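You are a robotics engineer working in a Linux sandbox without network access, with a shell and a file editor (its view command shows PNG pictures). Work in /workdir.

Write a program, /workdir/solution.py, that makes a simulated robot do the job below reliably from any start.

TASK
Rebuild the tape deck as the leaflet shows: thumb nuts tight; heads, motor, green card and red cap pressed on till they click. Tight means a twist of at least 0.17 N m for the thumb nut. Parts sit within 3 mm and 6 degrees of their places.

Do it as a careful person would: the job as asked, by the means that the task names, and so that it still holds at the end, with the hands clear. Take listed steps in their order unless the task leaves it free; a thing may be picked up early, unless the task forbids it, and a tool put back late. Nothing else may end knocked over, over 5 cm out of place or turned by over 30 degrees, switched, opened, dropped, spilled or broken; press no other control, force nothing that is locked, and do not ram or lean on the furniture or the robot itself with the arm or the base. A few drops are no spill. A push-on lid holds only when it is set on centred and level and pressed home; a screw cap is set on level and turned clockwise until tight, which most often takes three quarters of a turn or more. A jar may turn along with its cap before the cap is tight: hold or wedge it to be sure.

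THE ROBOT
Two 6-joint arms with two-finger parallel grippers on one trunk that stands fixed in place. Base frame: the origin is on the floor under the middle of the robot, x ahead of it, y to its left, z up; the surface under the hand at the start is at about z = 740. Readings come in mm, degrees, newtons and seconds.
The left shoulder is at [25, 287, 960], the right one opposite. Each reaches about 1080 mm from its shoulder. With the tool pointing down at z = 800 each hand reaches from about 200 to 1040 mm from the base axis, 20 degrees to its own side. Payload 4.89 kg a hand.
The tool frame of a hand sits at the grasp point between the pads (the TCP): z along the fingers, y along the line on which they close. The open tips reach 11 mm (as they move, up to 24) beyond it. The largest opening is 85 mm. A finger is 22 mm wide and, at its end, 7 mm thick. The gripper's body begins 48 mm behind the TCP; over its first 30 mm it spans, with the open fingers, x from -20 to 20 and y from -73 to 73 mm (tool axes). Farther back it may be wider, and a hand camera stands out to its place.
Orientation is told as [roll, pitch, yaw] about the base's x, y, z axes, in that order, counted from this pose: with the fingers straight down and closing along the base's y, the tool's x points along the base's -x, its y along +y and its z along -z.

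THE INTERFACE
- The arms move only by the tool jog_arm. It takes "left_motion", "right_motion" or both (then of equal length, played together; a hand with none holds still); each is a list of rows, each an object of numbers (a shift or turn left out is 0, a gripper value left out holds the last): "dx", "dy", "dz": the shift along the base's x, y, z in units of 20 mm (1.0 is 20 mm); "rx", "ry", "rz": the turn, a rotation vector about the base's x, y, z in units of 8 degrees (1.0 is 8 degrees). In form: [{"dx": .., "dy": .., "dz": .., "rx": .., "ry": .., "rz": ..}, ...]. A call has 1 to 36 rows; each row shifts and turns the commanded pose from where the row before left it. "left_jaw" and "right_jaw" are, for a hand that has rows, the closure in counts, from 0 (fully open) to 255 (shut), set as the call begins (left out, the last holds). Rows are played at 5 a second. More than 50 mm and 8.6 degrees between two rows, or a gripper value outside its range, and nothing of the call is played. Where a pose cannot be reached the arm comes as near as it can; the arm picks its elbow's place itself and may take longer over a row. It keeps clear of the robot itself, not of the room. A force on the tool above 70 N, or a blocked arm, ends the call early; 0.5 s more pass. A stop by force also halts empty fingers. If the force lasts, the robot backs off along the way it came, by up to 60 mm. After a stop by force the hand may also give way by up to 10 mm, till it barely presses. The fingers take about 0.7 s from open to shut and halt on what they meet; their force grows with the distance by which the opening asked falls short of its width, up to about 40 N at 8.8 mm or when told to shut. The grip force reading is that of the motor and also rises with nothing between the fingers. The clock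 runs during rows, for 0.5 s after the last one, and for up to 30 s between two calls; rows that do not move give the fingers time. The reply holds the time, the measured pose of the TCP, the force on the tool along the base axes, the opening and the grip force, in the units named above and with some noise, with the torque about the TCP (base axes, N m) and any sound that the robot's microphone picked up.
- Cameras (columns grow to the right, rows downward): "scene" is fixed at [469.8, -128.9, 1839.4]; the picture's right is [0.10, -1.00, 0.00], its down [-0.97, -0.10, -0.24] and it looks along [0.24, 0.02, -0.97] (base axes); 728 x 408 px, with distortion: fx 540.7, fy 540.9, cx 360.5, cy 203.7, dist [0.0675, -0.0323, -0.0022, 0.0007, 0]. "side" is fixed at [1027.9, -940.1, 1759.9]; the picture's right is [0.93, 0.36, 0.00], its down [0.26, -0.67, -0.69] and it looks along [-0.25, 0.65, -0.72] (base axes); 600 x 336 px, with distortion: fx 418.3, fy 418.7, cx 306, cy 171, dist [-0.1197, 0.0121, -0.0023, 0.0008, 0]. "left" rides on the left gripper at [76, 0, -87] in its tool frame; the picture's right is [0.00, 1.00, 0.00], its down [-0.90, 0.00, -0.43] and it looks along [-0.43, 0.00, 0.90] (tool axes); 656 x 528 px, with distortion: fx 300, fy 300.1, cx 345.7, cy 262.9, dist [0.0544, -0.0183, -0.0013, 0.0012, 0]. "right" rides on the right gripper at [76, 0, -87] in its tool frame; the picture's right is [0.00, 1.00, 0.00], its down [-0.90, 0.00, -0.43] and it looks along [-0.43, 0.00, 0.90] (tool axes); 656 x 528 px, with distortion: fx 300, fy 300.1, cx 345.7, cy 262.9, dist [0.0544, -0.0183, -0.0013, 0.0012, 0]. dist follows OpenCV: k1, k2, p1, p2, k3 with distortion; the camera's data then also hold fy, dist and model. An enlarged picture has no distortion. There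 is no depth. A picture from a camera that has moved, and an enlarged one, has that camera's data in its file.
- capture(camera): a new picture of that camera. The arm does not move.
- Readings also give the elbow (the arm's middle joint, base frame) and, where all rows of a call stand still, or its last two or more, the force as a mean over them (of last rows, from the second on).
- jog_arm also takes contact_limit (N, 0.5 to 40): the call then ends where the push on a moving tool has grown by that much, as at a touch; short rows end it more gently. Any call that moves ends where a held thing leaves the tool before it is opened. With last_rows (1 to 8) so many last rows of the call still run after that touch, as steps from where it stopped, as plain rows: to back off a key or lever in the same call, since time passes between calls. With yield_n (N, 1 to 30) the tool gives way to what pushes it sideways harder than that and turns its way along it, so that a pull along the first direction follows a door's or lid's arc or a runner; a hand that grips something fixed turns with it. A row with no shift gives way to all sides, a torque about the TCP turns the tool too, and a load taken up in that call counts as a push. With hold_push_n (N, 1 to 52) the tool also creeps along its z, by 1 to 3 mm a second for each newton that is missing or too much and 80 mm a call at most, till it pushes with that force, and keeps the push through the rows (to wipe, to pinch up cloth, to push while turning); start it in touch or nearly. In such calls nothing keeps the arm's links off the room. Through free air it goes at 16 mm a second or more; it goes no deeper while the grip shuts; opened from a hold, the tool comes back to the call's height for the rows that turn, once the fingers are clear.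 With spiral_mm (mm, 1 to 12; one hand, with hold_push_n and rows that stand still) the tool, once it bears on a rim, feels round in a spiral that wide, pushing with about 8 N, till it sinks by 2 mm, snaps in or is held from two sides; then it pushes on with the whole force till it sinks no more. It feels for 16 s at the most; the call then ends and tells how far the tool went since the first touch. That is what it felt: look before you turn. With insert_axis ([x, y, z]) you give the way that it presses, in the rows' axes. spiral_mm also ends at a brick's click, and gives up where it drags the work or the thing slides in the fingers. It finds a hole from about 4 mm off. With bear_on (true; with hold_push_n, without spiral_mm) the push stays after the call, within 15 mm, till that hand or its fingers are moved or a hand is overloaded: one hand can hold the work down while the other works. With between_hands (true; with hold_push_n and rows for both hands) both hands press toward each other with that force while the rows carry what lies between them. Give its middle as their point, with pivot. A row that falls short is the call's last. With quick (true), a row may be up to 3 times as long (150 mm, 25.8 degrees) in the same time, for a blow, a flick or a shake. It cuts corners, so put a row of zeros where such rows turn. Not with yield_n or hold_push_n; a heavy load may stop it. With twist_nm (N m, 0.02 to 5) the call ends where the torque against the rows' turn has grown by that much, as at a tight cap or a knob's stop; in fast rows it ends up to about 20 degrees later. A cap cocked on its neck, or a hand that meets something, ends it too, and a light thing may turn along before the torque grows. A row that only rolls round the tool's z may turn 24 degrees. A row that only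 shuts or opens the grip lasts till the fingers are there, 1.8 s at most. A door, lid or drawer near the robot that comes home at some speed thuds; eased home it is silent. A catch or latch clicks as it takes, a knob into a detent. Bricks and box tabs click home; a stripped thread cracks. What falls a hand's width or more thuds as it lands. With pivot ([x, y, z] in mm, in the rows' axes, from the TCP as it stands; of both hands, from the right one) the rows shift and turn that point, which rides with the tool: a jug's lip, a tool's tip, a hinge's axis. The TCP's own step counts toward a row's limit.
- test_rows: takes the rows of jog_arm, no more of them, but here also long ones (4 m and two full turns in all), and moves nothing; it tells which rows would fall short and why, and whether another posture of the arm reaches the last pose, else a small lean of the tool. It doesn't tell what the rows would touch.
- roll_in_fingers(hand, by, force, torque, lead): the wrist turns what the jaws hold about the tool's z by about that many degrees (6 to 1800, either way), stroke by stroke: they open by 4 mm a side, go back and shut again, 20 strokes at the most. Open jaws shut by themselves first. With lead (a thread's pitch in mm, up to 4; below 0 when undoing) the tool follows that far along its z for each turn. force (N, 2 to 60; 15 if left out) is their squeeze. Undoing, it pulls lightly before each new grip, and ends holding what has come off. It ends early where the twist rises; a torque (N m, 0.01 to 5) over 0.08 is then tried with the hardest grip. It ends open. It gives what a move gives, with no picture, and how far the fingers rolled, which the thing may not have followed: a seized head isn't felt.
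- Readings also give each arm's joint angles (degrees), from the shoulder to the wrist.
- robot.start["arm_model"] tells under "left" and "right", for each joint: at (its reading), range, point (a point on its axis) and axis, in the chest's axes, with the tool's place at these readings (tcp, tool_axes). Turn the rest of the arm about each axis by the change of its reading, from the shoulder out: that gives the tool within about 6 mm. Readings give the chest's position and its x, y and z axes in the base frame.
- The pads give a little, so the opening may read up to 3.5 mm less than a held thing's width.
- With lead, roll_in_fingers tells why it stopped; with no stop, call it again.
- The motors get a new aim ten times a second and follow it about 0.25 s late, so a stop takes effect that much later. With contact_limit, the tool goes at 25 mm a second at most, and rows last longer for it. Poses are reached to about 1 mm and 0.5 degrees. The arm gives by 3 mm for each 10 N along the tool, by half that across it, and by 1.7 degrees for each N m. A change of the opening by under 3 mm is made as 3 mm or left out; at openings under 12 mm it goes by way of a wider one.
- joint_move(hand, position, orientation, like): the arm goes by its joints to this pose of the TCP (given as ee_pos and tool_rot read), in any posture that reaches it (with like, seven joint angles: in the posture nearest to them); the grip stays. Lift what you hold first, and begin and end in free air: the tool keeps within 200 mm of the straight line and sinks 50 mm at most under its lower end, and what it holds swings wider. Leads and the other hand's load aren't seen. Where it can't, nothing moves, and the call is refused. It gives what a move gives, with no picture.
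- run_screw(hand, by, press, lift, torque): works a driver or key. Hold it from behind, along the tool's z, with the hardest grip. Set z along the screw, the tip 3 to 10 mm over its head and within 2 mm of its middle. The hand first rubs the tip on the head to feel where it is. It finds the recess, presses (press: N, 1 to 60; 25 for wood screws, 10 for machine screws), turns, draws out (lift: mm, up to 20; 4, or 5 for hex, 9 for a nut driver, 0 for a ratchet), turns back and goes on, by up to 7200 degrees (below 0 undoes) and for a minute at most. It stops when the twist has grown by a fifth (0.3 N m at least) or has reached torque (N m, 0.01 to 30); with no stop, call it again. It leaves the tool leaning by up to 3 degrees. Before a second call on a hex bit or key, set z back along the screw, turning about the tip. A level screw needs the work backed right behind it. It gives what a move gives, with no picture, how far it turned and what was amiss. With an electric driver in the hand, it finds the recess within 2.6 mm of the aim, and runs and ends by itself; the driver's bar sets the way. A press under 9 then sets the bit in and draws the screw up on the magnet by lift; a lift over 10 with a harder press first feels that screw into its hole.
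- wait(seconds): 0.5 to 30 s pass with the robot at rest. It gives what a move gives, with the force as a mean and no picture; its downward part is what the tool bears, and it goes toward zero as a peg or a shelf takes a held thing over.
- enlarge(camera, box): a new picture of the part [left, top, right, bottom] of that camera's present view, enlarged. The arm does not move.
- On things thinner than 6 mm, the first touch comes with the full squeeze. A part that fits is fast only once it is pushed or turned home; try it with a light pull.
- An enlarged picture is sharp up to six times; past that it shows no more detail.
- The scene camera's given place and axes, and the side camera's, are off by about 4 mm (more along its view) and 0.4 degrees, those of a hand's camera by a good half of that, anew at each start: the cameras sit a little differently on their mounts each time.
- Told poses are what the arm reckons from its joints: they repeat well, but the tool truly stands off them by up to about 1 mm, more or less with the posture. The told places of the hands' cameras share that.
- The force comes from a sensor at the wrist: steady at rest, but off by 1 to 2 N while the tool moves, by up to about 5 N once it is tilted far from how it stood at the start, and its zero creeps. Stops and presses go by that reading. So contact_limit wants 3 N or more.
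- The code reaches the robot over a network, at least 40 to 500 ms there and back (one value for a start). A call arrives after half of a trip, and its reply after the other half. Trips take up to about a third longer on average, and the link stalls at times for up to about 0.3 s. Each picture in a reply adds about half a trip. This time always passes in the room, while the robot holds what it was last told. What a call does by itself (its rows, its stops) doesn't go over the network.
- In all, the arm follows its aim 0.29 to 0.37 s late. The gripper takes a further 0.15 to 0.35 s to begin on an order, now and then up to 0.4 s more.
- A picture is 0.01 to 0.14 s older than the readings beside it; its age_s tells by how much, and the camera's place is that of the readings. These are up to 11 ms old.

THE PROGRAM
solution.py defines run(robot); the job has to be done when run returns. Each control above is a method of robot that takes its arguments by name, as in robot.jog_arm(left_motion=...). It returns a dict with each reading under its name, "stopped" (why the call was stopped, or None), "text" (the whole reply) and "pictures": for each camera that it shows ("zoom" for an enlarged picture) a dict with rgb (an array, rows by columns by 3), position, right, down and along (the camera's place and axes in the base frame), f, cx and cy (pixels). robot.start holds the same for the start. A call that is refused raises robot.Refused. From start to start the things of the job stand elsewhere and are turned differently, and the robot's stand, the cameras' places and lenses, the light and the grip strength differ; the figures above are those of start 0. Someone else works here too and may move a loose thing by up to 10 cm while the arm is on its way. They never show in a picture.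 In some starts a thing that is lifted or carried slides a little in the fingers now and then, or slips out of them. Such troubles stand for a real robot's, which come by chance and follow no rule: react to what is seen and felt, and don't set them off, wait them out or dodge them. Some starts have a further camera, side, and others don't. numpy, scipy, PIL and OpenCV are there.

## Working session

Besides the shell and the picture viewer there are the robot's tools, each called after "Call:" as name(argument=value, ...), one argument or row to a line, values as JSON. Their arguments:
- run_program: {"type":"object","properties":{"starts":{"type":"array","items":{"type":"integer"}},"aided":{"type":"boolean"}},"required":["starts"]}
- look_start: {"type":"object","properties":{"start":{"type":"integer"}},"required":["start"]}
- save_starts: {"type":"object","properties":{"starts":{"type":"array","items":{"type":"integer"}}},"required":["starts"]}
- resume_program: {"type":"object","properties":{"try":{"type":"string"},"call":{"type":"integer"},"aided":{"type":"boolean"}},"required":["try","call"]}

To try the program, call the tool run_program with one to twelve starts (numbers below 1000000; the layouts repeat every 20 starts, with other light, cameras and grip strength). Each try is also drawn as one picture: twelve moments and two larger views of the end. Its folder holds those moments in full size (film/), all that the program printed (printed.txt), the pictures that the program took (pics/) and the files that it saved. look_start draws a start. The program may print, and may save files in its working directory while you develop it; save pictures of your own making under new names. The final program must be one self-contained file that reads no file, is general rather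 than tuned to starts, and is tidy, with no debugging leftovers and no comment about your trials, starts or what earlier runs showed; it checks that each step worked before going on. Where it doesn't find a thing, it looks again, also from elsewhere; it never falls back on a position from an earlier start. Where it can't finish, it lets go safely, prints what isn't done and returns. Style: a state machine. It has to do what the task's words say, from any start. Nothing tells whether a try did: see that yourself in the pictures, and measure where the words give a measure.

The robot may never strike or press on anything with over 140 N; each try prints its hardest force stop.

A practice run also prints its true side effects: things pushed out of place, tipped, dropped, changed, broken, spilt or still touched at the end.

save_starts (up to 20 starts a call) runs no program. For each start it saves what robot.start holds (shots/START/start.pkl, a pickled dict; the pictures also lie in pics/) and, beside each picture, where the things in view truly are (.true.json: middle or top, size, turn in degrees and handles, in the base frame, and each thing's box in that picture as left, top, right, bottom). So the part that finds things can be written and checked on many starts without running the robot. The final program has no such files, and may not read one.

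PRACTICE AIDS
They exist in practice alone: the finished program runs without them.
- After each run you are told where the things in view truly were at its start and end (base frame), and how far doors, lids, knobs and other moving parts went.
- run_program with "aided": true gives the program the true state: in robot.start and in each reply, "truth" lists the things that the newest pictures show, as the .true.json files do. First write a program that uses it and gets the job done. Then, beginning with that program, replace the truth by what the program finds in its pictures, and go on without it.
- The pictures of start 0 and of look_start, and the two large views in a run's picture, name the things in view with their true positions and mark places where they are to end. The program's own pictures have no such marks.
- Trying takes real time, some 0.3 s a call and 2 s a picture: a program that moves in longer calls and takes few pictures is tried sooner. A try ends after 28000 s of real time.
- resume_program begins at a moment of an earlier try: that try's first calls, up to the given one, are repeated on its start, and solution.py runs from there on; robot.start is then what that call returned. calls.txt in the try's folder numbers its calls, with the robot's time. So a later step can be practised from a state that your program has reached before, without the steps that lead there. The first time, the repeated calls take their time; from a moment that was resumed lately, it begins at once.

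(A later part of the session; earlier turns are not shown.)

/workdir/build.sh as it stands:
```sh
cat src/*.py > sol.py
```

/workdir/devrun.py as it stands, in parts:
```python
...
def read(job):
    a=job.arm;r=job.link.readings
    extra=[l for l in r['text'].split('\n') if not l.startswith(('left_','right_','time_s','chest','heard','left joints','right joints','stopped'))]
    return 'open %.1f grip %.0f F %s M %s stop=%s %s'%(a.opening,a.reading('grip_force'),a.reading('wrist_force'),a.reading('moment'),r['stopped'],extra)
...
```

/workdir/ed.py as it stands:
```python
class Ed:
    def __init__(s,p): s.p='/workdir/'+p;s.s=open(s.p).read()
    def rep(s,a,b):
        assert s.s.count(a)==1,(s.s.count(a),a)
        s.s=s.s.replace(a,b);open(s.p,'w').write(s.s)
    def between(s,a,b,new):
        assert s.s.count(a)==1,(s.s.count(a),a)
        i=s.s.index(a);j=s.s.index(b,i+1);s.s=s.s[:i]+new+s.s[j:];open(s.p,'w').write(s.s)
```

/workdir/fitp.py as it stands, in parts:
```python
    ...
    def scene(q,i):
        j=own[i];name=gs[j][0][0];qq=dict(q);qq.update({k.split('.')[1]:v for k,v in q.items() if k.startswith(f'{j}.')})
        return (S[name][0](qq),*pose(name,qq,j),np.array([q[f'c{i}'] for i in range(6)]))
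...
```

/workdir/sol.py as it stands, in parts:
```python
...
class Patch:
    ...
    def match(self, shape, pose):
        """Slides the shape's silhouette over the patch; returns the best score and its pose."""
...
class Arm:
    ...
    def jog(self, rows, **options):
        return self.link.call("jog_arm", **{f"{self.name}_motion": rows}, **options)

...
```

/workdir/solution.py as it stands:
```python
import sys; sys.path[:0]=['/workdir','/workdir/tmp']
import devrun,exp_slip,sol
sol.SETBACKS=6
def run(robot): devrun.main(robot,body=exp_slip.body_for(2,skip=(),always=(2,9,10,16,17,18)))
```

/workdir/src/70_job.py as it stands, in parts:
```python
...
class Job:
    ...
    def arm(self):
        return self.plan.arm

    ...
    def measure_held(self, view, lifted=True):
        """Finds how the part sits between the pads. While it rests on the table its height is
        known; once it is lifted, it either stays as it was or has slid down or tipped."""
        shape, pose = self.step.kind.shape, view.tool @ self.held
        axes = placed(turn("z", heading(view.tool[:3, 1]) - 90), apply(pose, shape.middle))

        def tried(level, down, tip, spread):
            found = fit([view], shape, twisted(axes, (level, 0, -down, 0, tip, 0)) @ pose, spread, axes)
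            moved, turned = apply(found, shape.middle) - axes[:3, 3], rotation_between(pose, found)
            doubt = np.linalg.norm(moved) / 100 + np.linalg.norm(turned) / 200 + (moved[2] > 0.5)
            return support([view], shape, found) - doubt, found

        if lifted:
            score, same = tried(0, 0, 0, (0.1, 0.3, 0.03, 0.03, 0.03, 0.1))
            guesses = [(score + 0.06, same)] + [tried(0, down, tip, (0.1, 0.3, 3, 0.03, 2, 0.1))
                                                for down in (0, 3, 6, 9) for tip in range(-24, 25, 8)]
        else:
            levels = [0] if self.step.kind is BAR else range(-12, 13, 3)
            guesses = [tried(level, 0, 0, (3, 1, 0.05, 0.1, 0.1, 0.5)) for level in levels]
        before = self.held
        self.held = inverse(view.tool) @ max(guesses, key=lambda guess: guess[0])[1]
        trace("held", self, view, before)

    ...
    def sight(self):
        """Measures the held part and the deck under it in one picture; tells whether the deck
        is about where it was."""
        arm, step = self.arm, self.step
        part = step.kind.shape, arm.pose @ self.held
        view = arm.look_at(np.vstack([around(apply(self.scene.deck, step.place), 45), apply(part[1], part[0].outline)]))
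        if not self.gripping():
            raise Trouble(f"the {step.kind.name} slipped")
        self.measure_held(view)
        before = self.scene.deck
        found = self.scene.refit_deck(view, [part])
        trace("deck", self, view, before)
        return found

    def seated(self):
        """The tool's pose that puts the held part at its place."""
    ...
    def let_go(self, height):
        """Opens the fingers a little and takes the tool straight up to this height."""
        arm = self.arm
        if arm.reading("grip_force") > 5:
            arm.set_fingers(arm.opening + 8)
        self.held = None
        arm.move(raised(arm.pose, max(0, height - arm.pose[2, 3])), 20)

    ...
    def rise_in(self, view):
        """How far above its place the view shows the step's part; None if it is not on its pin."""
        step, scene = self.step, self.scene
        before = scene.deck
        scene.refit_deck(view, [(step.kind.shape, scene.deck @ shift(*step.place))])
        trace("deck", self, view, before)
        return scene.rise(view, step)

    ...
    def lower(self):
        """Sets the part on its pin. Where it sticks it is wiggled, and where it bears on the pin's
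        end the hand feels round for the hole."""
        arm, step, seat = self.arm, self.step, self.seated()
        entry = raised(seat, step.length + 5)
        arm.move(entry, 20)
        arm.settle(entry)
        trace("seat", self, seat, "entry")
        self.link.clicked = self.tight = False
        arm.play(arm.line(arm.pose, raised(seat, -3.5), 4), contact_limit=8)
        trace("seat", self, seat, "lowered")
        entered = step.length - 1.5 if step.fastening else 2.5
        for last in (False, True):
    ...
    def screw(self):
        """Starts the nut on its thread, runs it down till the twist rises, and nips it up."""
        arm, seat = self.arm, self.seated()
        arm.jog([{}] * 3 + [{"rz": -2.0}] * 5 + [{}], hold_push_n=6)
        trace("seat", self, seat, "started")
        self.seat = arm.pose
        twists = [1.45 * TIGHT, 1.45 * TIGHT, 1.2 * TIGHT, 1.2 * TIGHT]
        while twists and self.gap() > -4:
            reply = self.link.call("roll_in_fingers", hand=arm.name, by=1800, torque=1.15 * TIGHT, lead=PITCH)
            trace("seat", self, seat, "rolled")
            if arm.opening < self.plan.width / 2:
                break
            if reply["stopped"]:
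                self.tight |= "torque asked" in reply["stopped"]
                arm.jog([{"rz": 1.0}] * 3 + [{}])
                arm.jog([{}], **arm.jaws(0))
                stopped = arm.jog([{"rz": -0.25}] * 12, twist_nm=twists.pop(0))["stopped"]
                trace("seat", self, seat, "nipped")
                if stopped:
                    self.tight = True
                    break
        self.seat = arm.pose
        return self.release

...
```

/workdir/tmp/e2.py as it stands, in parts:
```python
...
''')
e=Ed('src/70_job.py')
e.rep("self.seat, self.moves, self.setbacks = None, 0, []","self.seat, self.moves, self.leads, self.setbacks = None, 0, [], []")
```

```bash
cd /workdir && cat > strip.py <<'EOF'
"""src/*.py -> final.py without the tracing"""
import glob,re,ast,sys
text=''.join(open(f).read() for f in sorted(glob.glob('/workdir/src/*.py')))
lines=[l for l in text.split('\n') if not re.match(r'\s*trace\(.*\)$',l) and not l.endswith('# DEV')]
text='\n'.join(lines)
assert 'trace' not in text and 'DEV' not in text
ast.parse(text)
open('/workdir/final.py','w').write(text)
print(len(lines),'lines; longest',max(map(len,lines)))
EOF
python - <<'EOF'
from ed import Ed
import re
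t=open('src/70_job.py').read()
t=t.replace("        before = self.held\n","        before = self.held  # DEV\n").replace("        before = self.scene.deck\n","        before = self.scene.deck  # DEV\n").replace("        before = scene.deck\n","        before = scene.deck  # DEV\n")
t=t.replace("        arm, step, seat = self.arm, self.step, self.seated()\n        for force in (22, 32, 40):","        arm, step = self.arm, self.step\n        seat = self.seated()  # DEV\n        for force in (22, 32, 40):")
t=t.replace("        arm, seat = self.arm, self.seated()\n        arm.jog([{}] * 3","        arm = self.arm\n        seat = self.seated()  # DEV\n        arm.jog([{}] * 3")
open('src/70_job.py','w').write(t)
EOF
sh build.sh; python strip.py; python -m pyflakes final.py 2>&1 | head; python -c "import final; print('ok')"
```

```text
1840 lines; longest 121
python3.13: No module named pyflakes
ok
```

```bash
cd /workdir && cp final.py solution.py && cp -r src tmp/src_032
```

```text
(no output)
```

Call:
run_program(
  starts=[100,101,102,103,104,105],
)

```text
start 100: the program ran to its end; ended at 1494 s after 557 calls; force stops 0; side effects: none; picture: runs/032_start100/film.png
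truly, at the start (base frame, mm): deck chassis middle [757.0, -58.0, 779.0], turned 179.0 degrees; dull drum half middle [862.0, 433.0, 752.0], turned 102.0 degrees; shiny drum half middle [850.0, -237.0, 751.0], turned 84.0 degrees; large cam gear middle [673.0, 372.0, 749.0], turned 135.0 degrees; reel table middle [872.0, -374.0, 751.0], turned 6.0 degrees; reel table middle [963.0, 279.0, 751.0], turned -162.0 degrees; idler gear middle [557.0, -418.0, 748.0], turned 36.0 degrees; small gear middle [693.0, 141.0, 748.0], turned 155.0 degrees; guide roller middle [808.0, -362.0, 750.0], turned 68.0 degrees; guide roller middle [868.0, 131.0, 750.0], turned -119.0 degrees; pinch roller middle [611.0, -306.0, 751.0], turned 43.0 degrees; bridge bar middle [554.0, -32.0, 744.0], turned 81.0 degrees; roller cap middle [679.0, 79.0, 745.0], turned -112.0 degrees; loading motor middle [645.0, -201.0, 752.0], turned -21.0 degrees; erase head middle [613.0, 199.0, 747.0], turned 112.0 degrees; audio head middle [766.0, -332.0, 748.0], turned 16.0 degrees
truly, at the end (base frame, mm): deck chassis middle [757.0, -58.0, 779.0], turned 179.0 degrees; dull drum half middle [787.0, -95.0, 782.0], turned -79.0 degrees; shiny drum half middle [787.0, -94.0, 795.0], turned 98.0 degrees; large cam gear middle [660.0, 2.0, 775.0], turned 103.0 degrees; reel table middle [824.0, -3.0, 777.0], turned -85.0 degrees; reel table middle [734.0, -2.0, 777.0], turned -149.0 degrees; idler gear middle [779.0, -3.0, 774.0], turned 140.0 degrees; small gear middle [653.0, -39.0, 774.0], turned 169.0 degrees; guide roller middle [732.0, -75.0, 779.0], turned 66.0 degrees; guide roller middle [841.0, -78.0, 779.0], turned -106.0 degrees; pinch roller middle [691.0, -77.0, 779.0], turned 101.0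 degrees; bridge bar middle [755.0, -140.0, 804.0], turned 179.0 degrees; roller cap middle [690.0, -77.0, 796.0], turned -99.0 degrees; loading motor middle [646.0, -78.0, 783.0], turned -149.0 degrees; erase head middle [873.0, -56.0, 778.0], turned -1.0 degrees; audio head middle [722.0, -111.0, 779.0], turned 179.0 degrees
The tape deck is rebuilt.

start 101: the program ran to its end; ended at 1688 s after 669 calls; force stops 0; side effects: none; picture: runs/032_start101/film.png
truly, at the start (base frame, mm): deck chassis middle [809.0, -75.0, 779.0], turned -88.0 degrees; dull drum half middle [1089.0, 176.0, 752.0], turned 161.0 degrees; shiny drum half middle [859.0, -352.0, 751.0], turned -115.0 degrees; large cam gear middle [825.0, 154.0, 749.0], turned 150.0 degrees; reel table middle [624.0, -440.0, 751.0], turned 141.0 degrees; reel table middle [1005.0, 277.0, 751.0], turned 97.0 degrees; idler gear middle [579.0, -161.0, 748.0], turned 106.0 degrees; small gear middle [792.0, 356.0, 748.0], turned 33.0 degrees; guide roller middle [788.0, -271.0, 750.0], turned 153.0 degrees; guide roller middle [711.0, 267.0, 750.0], turned 77.0 degrees; pinch roller middle [658.0, -364.0, 751.0], turned 152.0 degrees; bridge bar middle [647.0, -13.0, 744.0], turned -98.0 degrees; roller cap middle [843.0, 262.0, 745.0], turned 63.0 degrees; loading motor middle [629.0, -234.0, 752.0], turned -58.0 degrees; erase head middle [803.0, 233.0, 747.0], turned -16.0 degrees; audio head middle [770.0, -385.0, 748.0], turned 32.0 degrees
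truly, at the end (base frame, mm): deck chassis middle [809.0, -75.0, 779.0], turned -88.0 degrees; dull drum half middle [844.0, -44.0, 782.0], turned -167.0 degrees; shiny drum half middle [844.0, -43.0, 795.0], turned -9.0 degrees; large cam gear middle [754.0, -175.0, 775.0], turned 152.0 degrees; reel table middle [750.0, -11.0, 777.0], turned 159.0 degrees; reel table middle [754.0, -101.0, 777.0], turned 70.0 degrees; idler gear middle [752.0, -56.0, 774.0], turned 63.0 degrees; small gear middle [795.0, -180.0, 774.0], turned 35.0 degrees; guide roller middle [823.0, 10.0, 779.0], turned -130.0 degrees; guide roller middle [827.0, -98.0, 779.0], turned 153.0 degrees; pinch roller middle [831.0, -140.0, 779.0], turned 153.0 degrees; bridge bar middle [890.0, -72.0, 804.0], turned -88.0 degrees; roller cap middle [831.0, -140.0, 796.0], turned 173.0 degrees; loading motor middle [835.0, -184.0, 783.0], turned 152.0 degrees; erase head middle [800.0, 41.0, 779.0], turned 92.0 degrees; audio head middle [864.0, -107.0, 778.0], turned 92.0 degrees
The tape deck is rebuilt.

start 102: the program ran to its end; ended at 1376 s after 517 calls; force stops 0; side effects: none; picture: runs/032_start102/film.png
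truly, at the start (base frame, mm): deck chassis middle [710.0, -42.0, 779.0], turned -91.0 degrees; dull drum half middle [890.0, 205.0, 752.0], turned -8.0 degrees; shiny drum half middle [580.0, -354.0, 751.0], turned 80.0 degrees; large cam gear middle [784.0, 361.0, 749.0], turned -18.0 degrees; reel table middle [842.0, -363.0, 751.0], turned -131.0 degrees; reel table middle [690.0, 243.0, 751.0], turned -133.0 degrees; idler gear middle [630.0, -266.0, 748.0], turned 97.0 degrees; small gear middle [574.0, 114.0, 748.0], turned 116.0 degrees; guide roller middle [568.0, -277.0, 750.0], turned 178.0 degrees; guide roller middle [625.0, 143.0, 750.0], turned -40.0 degrees; pinch roller middle [823.0, -520.0, 751.0], turned 75.0 degrees; bridge bar middle [492.0, -3.0, 744.0], turned -83.0 degrees; roller cap middle [701.0, 348.0, 745.0], turned -101.0 degrees; loading motor middle [666.0, -472.0, 752.0], turned -44.0 degrees; erase head middle [843.0, 34.0, 747.0], turned 169.0 degrees; audio head middle [486.0, -248.0, 748.0], turned -113.0 degrees
truly, at the end (base frame, mm): deck chassis middle [710.0, -42.0, 779.0], turned -91.0 degrees; dull drum half middle [747.0, -13.0, 782.0], turned 81.0 degrees; shiny drum half middle [747.0, -13.0, 795.0], turned 108.0 degrees; large cam gear middle [650.0, -139.0, 775.0], turned -51.0 degrees; reel table middle [656.0, 25.0, 777.0], turned -147.0 degrees; reel table middle [654.0, -65.0, 777.0], turned -165.0 degrees; idler gear middle [655.0, -20.0, 774.0], turned 141.0 degrees; small gear middle [691.0, -146.0, 774.0], turned 98.0 degrees; guide roller middle [728.0, -66.0, 779.0], turned 177.0 degrees; guide roller middle [731.0, 42.0, 779.0], turned 34.0 degrees; pinch roller middle [729.0, -108.0, 779.0],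 turned 43.0 degrees; bridge bar middle [792.0, -44.0, 804.0], turned 89.0 degrees; roller cap middle [729.0, -108.0, 796.0], turned -134.0 degrees; loading motor middle [730.0, -152.0, 783.0], turned -122.0 degrees; erase head middle [709.0, 74.0, 779.0], turned 88.0 degrees; audio head middle [763.0, -77.0, 778.0], turned -91.0 degrees
The tape deck is rebuilt.

start 103: the program ran to its end; ended at 1494 s after 550 calls; force stops 0; side effects: none; picture: runs/032_start103/film.png
truly, at the start (base frame, mm): deck chassis middle [800.0, 86.0, 779.0], turned -90.0 degrees; dull drum half middle [919.0, 325.0, 752.0], turned -85.0 degrees; shiny drum half middle [930.0, -111.0, 751.0], turned 160.0 degrees; large cam gear middle [652.0, 179.0, 749.0], turned -99.0 degrees; reel table middle [806.0, -346.0, 751.0], turned 159.0 degrees; reel table middle [705.0, 440.0, 751.0], turned -11.0 degrees; idler gear middle [856.0, -247.0, 748.0], turned 53.0 degrees; small gear middle [866.0, 393.0, 748.0], turned 19.0 degrees; guide roller middle [935.0, 113.0, 750.0], turned -94.0 degrees; guide roller middle [814.0, 446.0, 750.0], turned -180.0 degrees; pinch roller middle [801.0, -180.0, 751.0], turned -125.0 degrees; bridge bar middle [594.0, 92.0, 744.0], turned -91.0 degrees; roller cap middle [855.0, 270.0, 745.0], turned -157.0 degrees; loading motor middle [601.0, -73.0, 752.0], turned 36.0 degrees; erase head middle [750.0, 328.0, 747.0], turned 65.0 degrees; audio head middle [931.0, 63.0, 748.0], turned -139.0 degrees
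truly, at the end (base frame, mm): deck chassis middle [800.0, 86.0, 779.0], turned -90.0 degrees; dull drum half middle [836.0, 116.0, 782.0], turned 35.0 degrees; shiny drum half middle [836.0, 116.0, 795.0], turned 145.0 degrees; large cam gear middle [742.0, -12.0, 775.0], turned -113.0 degrees; reel table middle [744.0, 152.0, 777.0], turned 114.0 degrees; reel table middle [744.0, 62.0, 777.0], turned -26.0 degrees; idler gear middle [744.0, 107.0, 774.0], turned 128.0 degrees; small gear middle [783.0, -18.0, 774.0], turned 4.0 degrees; guide roller middle [818.0, 170.0, 779.0], turned -124.0 degrees; guide roller middle [818.0, 62.0, 779.0], turned 165.0 degrees; pinch roller middle [820.0, 20.0, 779.0], turned -125.0 degrees; bridge bar middle [883.0, 86.0, 804.0], turned 90.0 degrees; roller cap middle [820.0, 20.0, 797.0], turned -85.0 degrees; loading motor middle [822.0, -24.0, 783.0], turned -135.0 degrees; erase head middle [796.0, 202.0, 779.0], turned 91.0 degrees; audio head middle [854.0, 52.0, 779.0], turned -90.0 degrees
The tape deck is rebuilt.

start 104: the program ran to its end; ended at 1309 s after 573 calls; force stops 0; side effects: none; picture: runs/032_start104/film.png
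truly, at the start (base frame, mm): deck chassis middle [725.0, -44.0, 779.0], turned -86.0 degrees; dull drum half middle [1012.0, 240.0, 752.0], turned -17.0 degrees; shiny drum half middle [553.0, -340.0, 751.0], turned -13.0 degrees; large cam gear middle [821.0, 435.0, 749.0], turned 70.0 degrees; reel table middle [974.0, -367.0, 751.0], turned -70.0 degrees; reel table middle [775.0, 281.0, 751.0], turned 158.0 degrees; idler gear middle [887.0, -98.0, 748.0], turned -58.0 degrees; small gear middle [662.0, 354.0, 748.0], turned 134.0 degrees; guide roller middle [689.0, -227.0, 750.0], turned -89.0 degrees; guide roller middle [726.0, 226.0, 750.0], turned -103.0 degrees; pinch roller middle [608.0, -243.0, 751.0], turned -172.0 degrees; bridge bar middle [570.0, -31.0, 744.0], turned -86.0 degrees; roller cap middle [678.0, 172.0, 745.0], turned -109.0 degrees; loading motor middle [687.0, -446.0, 752.0], turned -108.0 degrees; erase head middle [614.0, 132.0, 747.0], turned -47.0 degrees; audio head middle [756.0, -241.0, 748.0], turned 47.0 degrees
truly, at the end (base frame, mm): deck chassis middle [725.0, -43.0, 779.0], turned -86.0 degrees; dull drum half middle [759.0, -11.0, 782.0], turned -27.0 degrees; shiny drum half middle [759.0, -10.0, 795.0], turned 7.0 degrees; large cam gear middle [675.0, -145.0, 775.0], turned 44.0 degrees; reel table middle [665.0, 19.0, 777.0], turned -50.0 degrees; reel table middle [671.0, -71.0, 777.0], turned 132.0 degrees; idler gear middle [668.0, -26.0, 774.0], turned -83.0 degrees; small gear middle [716.0, -148.0, 774.0], turned 109.0 degrees; guide roller middle [745.0, -66.0, 779.0], turned -157.0 degrees; guide roller middle [737.0, 42.0, 779.0], turned -173.0 degrees; pinch roller middle [750.0, -107.0, 779.0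], turned -138.0 degrees; bridge bar middle [567.0, -31.0, 744.0], turned -86.0 degrees; roller cap middle [750.0, -108.0, 796.0], turned -59.0 degrees; loading motor middle [755.0, -151.0, 783.0], turned 157.0 degrees; erase head middle [713.0, 72.0, 779.0], turned 95.0 degrees; audio head middle [763.0, -74.0, 773.0], turned 65.0 degrees
Stopped, because the chassis has moved.
Not mounted: bridge bar, thumb nut, thumb nut

start 105: the program ran to its end; ended at 1393 s after 541 calls; force stops 0; side effects: none; picture: runs/032_start105/film.png
truly, at the start (base frame, mm): deck chassis middle [711.0, -125.0, 779.0], turned 107.0 degrees; dull drum half middle [631.0, 96.0, 752.0], turned -75.0 degrees; shiny drum half middle [554.0, -469.0, 751.0], turned 12.0 degrees; large cam gear middle [697.0, 195.0, 749.0], turned 14.0 degrees; reel table middle [903.0, -530.0, 751.0], turned 154.0 degrees; reel table middle [823.0, 305.0, 751.0], turned -19.0 degrees; idler gear middle [814.0, -475.0, 748.0], turned 112.0 degrees; small gear middle [847.0, 207.0, 748.0], turned -24.0 degrees; guide roller middle [622.0, -430.0, 750.0], turned -33.0 degrees; guide roller middle [822.0, 97.0, 750.0], turned -41.0 degrees; pinch roller middle [461.0, 45.0, 751.0], turned 18.0 degrees; bridge bar middle [548.0, -120.0, 744.0], turned -90.0 degrees; roller cap middle [559.0, 164.0, 745.0], turned 40.0 degrees; loading motor middle [550.0, -311.0, 752.0], turned -109.0 degrees; erase head middle [721.0, 322.0, 747.0], turned -49.0 degrees; audio head middle [770.0, -384.0, 748.0], turned -163.0 degrees
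truly, at the end (base frame, mm): deck chassis middle [711.0, -125.0, 779.0], turned 106.0 degrees; dull drum half middle [685.0, -164.0, 782.0], turned 47.0 degrees; shiny drum half middle [685.0, -164.0, 795.0], turned 29.0 degrees; large cam gear middle [739.0, -14.0, 775.0], turned 16.0 degrees; reel table middle [783.0, -172.0, 777.0], turned 111.0 degrees; reel table middle [758.0, -86.0, 777.0], turned -47.0 degrees; idler gear middle [770.0, -129.0, 774.0], turned 159.0 degrees; small gear middle [698.0, -20.0, 774.0], turned 59.0 degrees; guide roller middle [717.0, -210.0, 779.0], turned -122.0 degrees; guide roller middle [686.0, -107.0, 779.0], turned -113.0 degrees; pinch roller middle [672.0, -67.0, 779.0], turned 5.0 degrees; bridge bar middle [632.0, -147.0, 804.0], turned -74.0 degrees; roller cap middle [673.0, -67.0, 796.0], turned 101.0 degrees; loading motor middle [658.0, -25.0, 783.0], turned 166.0 degrees; erase head middle [747.0, -235.0, 778.0], turned 106.0 degrees; audio head middle [649.0, -107.0, 778.0], turned 107.0 degrees
The tape deck is rebuilt.
```

View /workdir/runs/032_start104/film.png

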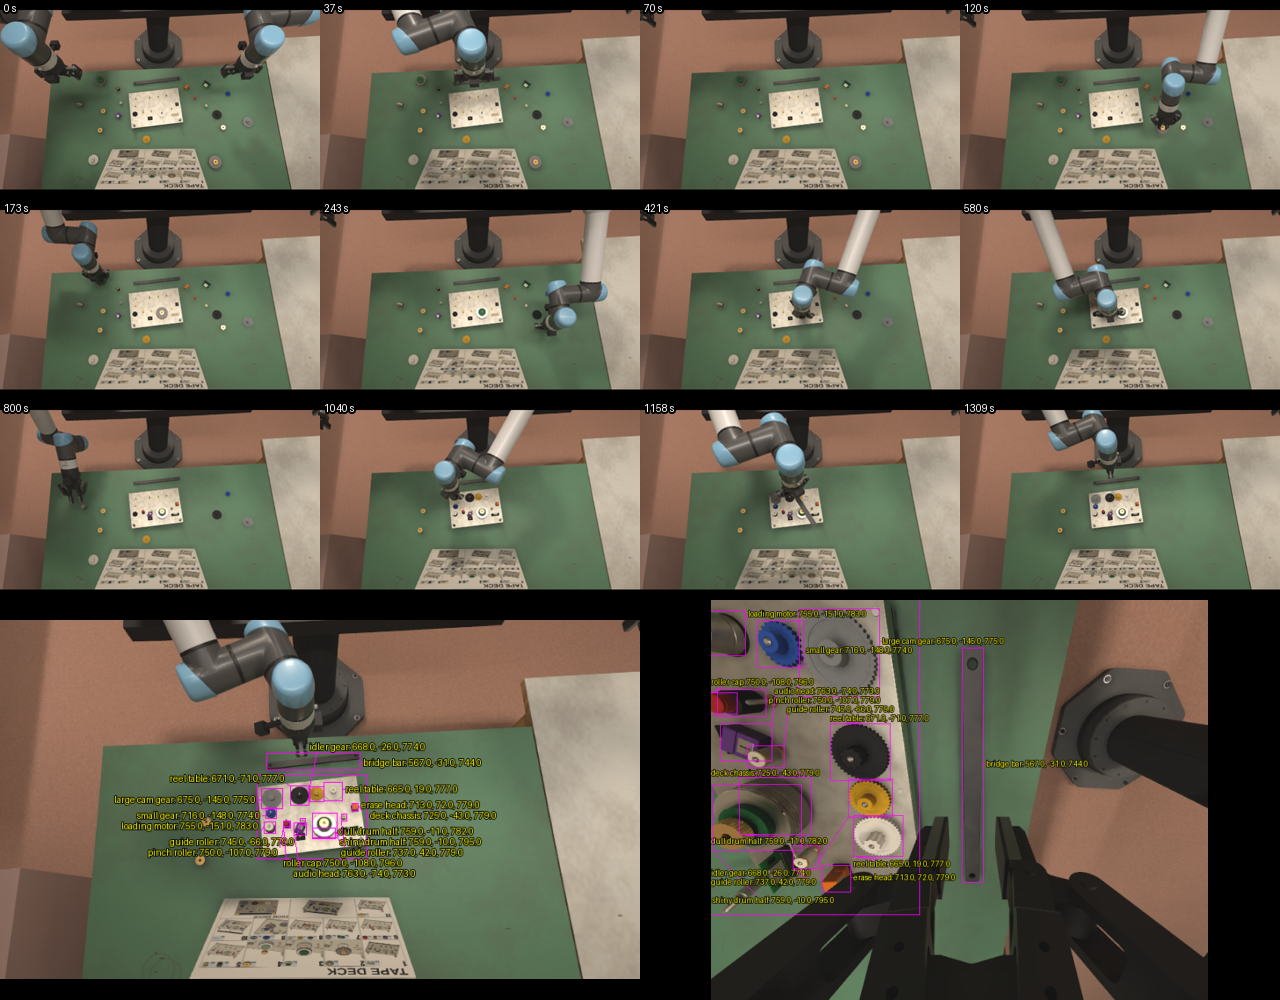

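```bash
cd /workdir; ls runs/032_start104 runs/032_start104/pics | head -30; ls runs/032_start104/pics | wc -l; grep -n -i -E "heard|snap|click|thud" runs/032_start104/calls.txt | head; sed -n 1,5p runs/032_start104/calls.txt | cut -c1-300
```

```text
runs/032_start104:
calls.txt
film
film.png
pics
printed.txt
solution.py

runs/032_start104/pics:
000_left.json
000_left.png
000_right.json
000_right.png
000_scene.json
000_scene.png
000_side.json
000_side.png
004_zoom.json
004_zoom.png
005_zoom.json
005_zoom.png
007_zoom.json
007_zoom.png
008_zoom.json
008_zoom.png
011_zoom.json
011_zoom.png
012_zoom.json
012_zoom.png
014_zoom.json
358
1 3.2 s jog_arm
2 5.5 s jog_arm
3 5.6 s enlarge
4 5.9 s enlarge
5 8.6 s jog_arm
```

```bash
cd /workdir && awk '{printf "%s:%s:%s ", $1,$2,substr($4,1,3)} NR%12==0{print ""}' runs/032_start104/calls.txt | sed -n 17,32p; ls runs/032_start104/pics/*.png | xargs -n1 basename | tr '\n' ' ' | sed 's/_zoom.png//g'; cat mont.py
```

```text
193:513.2:jog 194:514.6:jog 195:516.2:jog 196:520.6:jog 197:522.5:jog 198:524.3:jog 199:524.4:enl 200:527.7:jog 201:527.9:enl 202:530.2:jog 203:531.6:jog 204:534.2:jog 
205:535.9:jog 206:536.0:enl 207:538.2:jog 208:542.6:jog 209:542.8:enl 210:544.9:jog 211:547.0:jog 212:548.6:jog 213:550.6:jog 214:553.1:jog 215:553.3:enl 216:555.8:jog 
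217:557.2:jog 218:559.8:jog 219:561.4:jog 220:561.6:enl 221:563.8:jog 222:566.0:jog 223:566.2:enl 224:568.1:jog 225:568.3:enl 226:569.8:jog 227:571.2:jog 228:572.6:jog 
229:574.5:jog 230:577.1:jog 231:579.7:jog 232:582.3:jog 233:582.5:enl 234:584.8:jog 235:586.6:jog 236:586.8:enl 237:588.4:jog 238:590.0:jog 239:591.8:jog 240:594.6:jog 
241:597.5:jog 242:599.3:jog 243:601.5:jog 244:601.7:enl 245:607.2:jog 246:607.3:enl 247:609.9:jog 248:611.3:jog 249:614.0:jog 250:615.4:jog 251:615.5:enl 252:617.7:jog 
253:621.8:jog 254:621.9:enl 255:624.0:jog 256:625.9:jog 257:627.5:jog 258:629.5:jog 259:636.6:jog 260:641.8:jog 261:642.0:enl 262:644.4:jog 263:645.8:jog 264:648.4:jog 
265:649.8:jog 266:650.0:enl 267:652.1:jog 268:654.8:jog 269:654.9:enl 270:656.9:jog 271:657.0:enl 272:658.5:jog 273:660.0:jog 274:664.4:jog 275:667.0:jog 276:669.1:jog 
277:670.9:jog 278:671.0:enl 279:673.7:jog 280:673.9:enl 281:675.6:jog 282:677.0:jog 283:679.6:jog 284:681.0:jog 285:681.2:enl 286:683.4:jog 287:686.2:jog 288:686.4:enl 
289:688.1:jog 290:688.2:enl 291:689.7:jog 292:691.5:jog 293:694.2:jog 294:696.8:jog 295:699.2:jog 296:700.9:jog 297:701.0:enl 298:704.5:jog 299:704.7:enl 300:706.6:jog 
301:708.0:jog 302:710.7:jog 303:712.9:jog 304:713.1:enl 305:715.3:jog 306:720.0:jog 307:720.1:enl 308:722.5:jog 309:724.4:jog 310:726.0:jog 311:728.0:jog 312:732.7:jog 
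313:732.9:enl 314:734.6:jog 315:736.0:jog 316:738.6:jog 317:740.3:jog 318:740.4:enl 319:742.7:jog 320:745.1:jog 321:745.3:enl 322:747.4:jog 323:747.5:enl 324:749.2:jog 
325:750.6:jog 326:752.1:jog 327:756.6:jog 328:759.2:jog 329:761.2:jog 330:763.1:jog 331:763.2:enl 332:769.5:jog 333:775.8:jog 334:775.9:enl 335:778.2:jog 336:779.7:jog 
337:782.3:jog 338:783.7:jog 339:783.9:enl 340:786.0:jog 341:791.5:jog 342:791.7:enl 343:793.8:jog 344:796.2:jog 345:797.8:jog 346:799.8:jog 347:802.9:jog 348:803.1:enl 
349:805.6:jog 350:807.0:jog 351:809.9:jog 352:811.5:jog 353:811.6:enl 354:813.9:jog 355:816.5:jog 356:816.7:enl 357:818.7:jog 358:818.9:enl 359:820.4:jog 360:821.9:jog 
361:823.3:jog 362:824.8:jog 363:829.2:jog 364:833.6:jog 365:838.7:jog 366:839.9:jog 367:841.5:jog 368:843.3:jog 369:843.5:enl 370:849.0:jog 371:853.8:jog 372:854.0:enl 
373:856.5:jog 374:857.9:jog 375:860.5:jog 376:862.0:jog 377:862.1:enl 378:864.4:jog 379:867.6:jog 380:867.8:enl 381:869.8:jog 382:870.0:enl 383:871.7:jog 384:873.1:jog 
000_left.png 000_right.png 000_scene.png 000_side.png 004 005 007 008 011 012 014 015 018 019 023 024 027 028 030 031 034 035 037 038 041 043 046 049 051 056 058 061 064 066 069 075 079 086 092 095 098 106 110 116 119 122 124 127 129 131 140 142 146 152 155 157 175 177 182 186 188 193 195 200 204 206 213 217 222 225 227 235 237 242 245 252 257 260 262 271 274 282 284 290 293 300 306 309 311 318 320 326 329 331 338 340 345 349 355 360 363 365 374 377 382 385 392 397 400 402 414 417 422 425 427 434 438 443 446 448 456 458 464 467 473 478 481 483 492 495 500 503 505 510 512 517 521 523 531 534 539 542 544 546 549 551 553 555 557 559 561 563 565 567 570 572 574 576 578 580 582 584 586 588 590 593 595 597 599 601 603 605 607 609 611 613 615 618 621 import sys,cv2,numpy as np,glob
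def mont(fs,out,cols=3,w=None,label=True):
    ims=[cv2.imread(f) if isinstance(f,str) else f for f in fs]
    if w: ims=[cv2.resize(i,(w,int(i.shape[0]*w/i.shape[1])),interpolation=cv2.INTER_AREA if w<i.shape[1] else cv2.INTER_CUBIC) for i in ims]
    H=max(i.shape[0] for i in ims);W=max(i.shape[1] for i in ims)
    rows=(len(ims)+cols-1)//cols
    M=np.zeros((rows*H,cols*W,3),np.uint8)
    for k,i in enumerate(ims):
        y,x=k//cols*H,k%cols*W
        M[y:y+i.shape[0],x:x+i.shape[1]]=i
        if label and isinstance(fs[k],str): cv2.putText(M,fs[k].split('/')[-1][:-4][-22:],(x+3,y+13),0,.45,(0,255,255),1)
    cv2.imwrite(out,M)
if __name__=='__main__':
    mont(sys.argv[4:],sys.argv[1],int(sys.argv[2]),int(sys.argv[3]) or None)
```

```bash
cd /workdir/runs/032_start104/pics && python ../../../mont.py /workdir/tmp/m.png 4 400 $(for n in 227 235 237 242 245 252 257 260 262 271 274 282; do echo ${n}_zoom.png; done)
```

```text
(no output)
```

View /workdir/tmp/m.png

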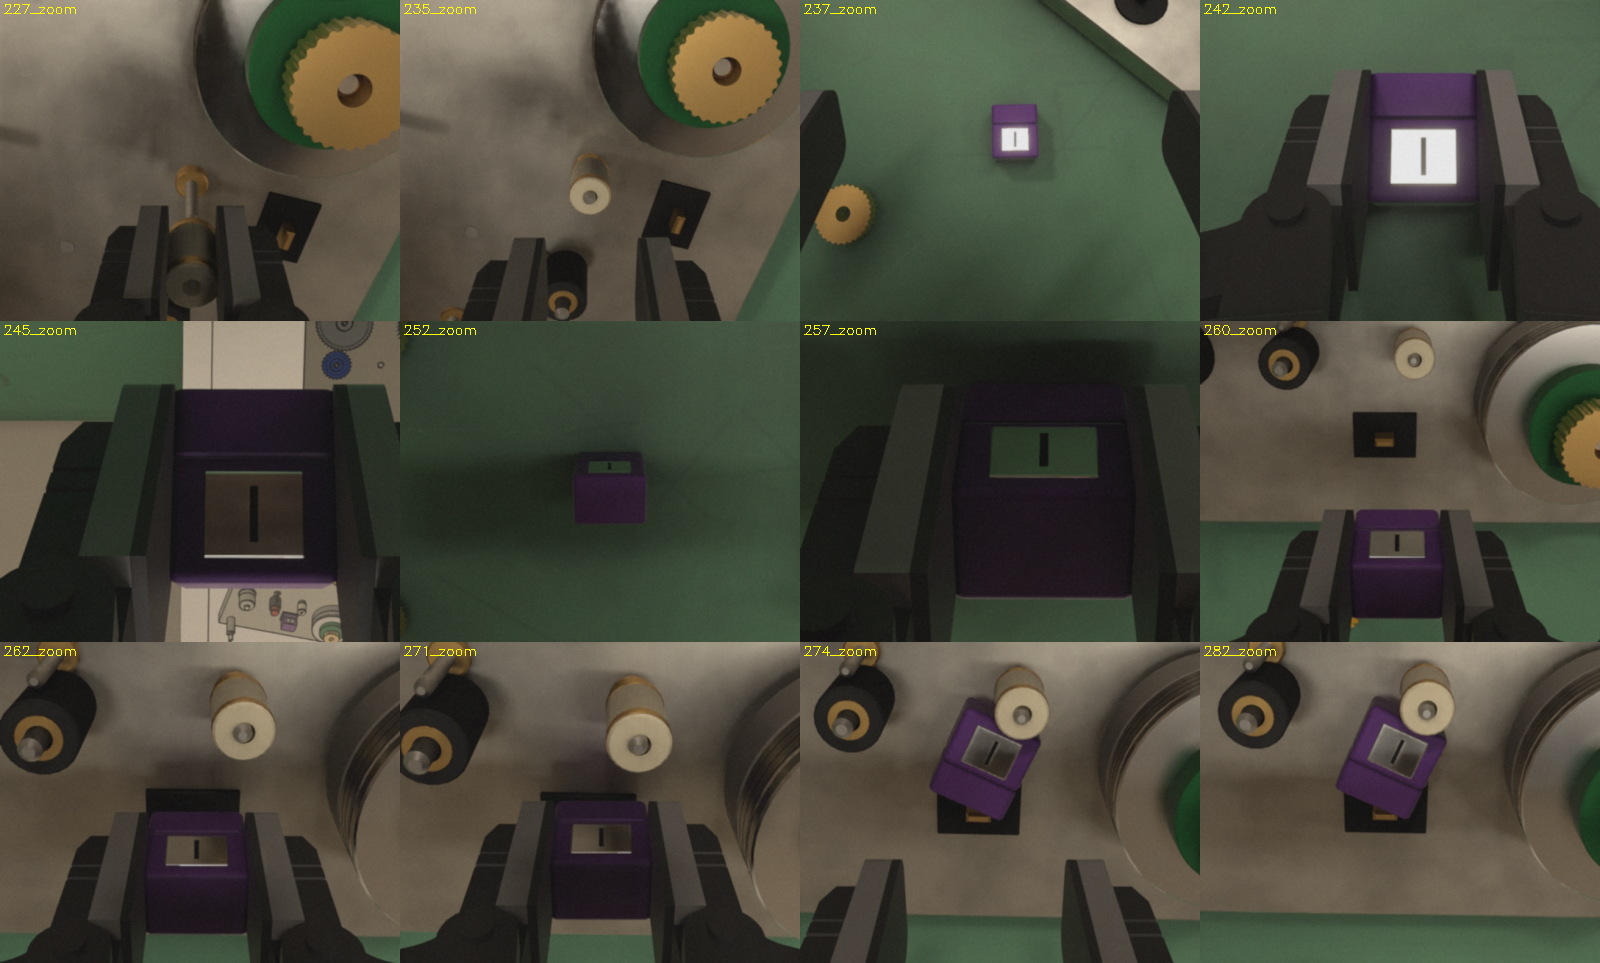

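```bash
cd /workdir/runs/032_start104/pics && python ../../../mont.py /workdir/tmp/m.png 3 520 $(for n in 534 539 542 544 551 618; do echo ${n}_zoom.png; done); cat 262_zoom.json | head -40 | tr -d '\n '; cat ../../../tmp/lv.py
```

```text
{"position":[696.0,-78.7,901.0],"right":[-0.0861,0.9963,0.001],"down":[0.8995,0.0773,0.43],"along":[0.4283,0.0379,-0.9028],"f":947.3,"cx":325.8,"cy":208.3,"age_s":0.036}import sys,pickle;sys.path.insert(0,'/workdir')
import numpy as np,cv2,sol,dbg
from sol import *
np.set_printoptions(precision=2,suppress=True,linewidth=200)
K={k.name:k for k in KINDS}
def lv(run,n):
    d=pickle.load(open('/workdir/runs/%s/views/%03d.pkl'%(run,n),'rb'))
    if 'hue' not in d:
        try:
            i=int(np.argmin([np.abs(m-d['mount']).sum() for m in d['state']['mounts']]));d['hue']=table_hue(cv2.imread('/workdir/runs/%s/pics/000_%s.png'%(run,HANDS[i]))[...,::-1])
        except Exception: d['hue']=np.array([-.24,-.26])
    v=View(d['pic'],d['tool'],d['mount'],d['opening'],d['hue']);v.opening=d['opening'];return v,d
def diff(a,b): return np.r_[b[:3,3]-a[:3,3],rotation_between(a,b)]
```

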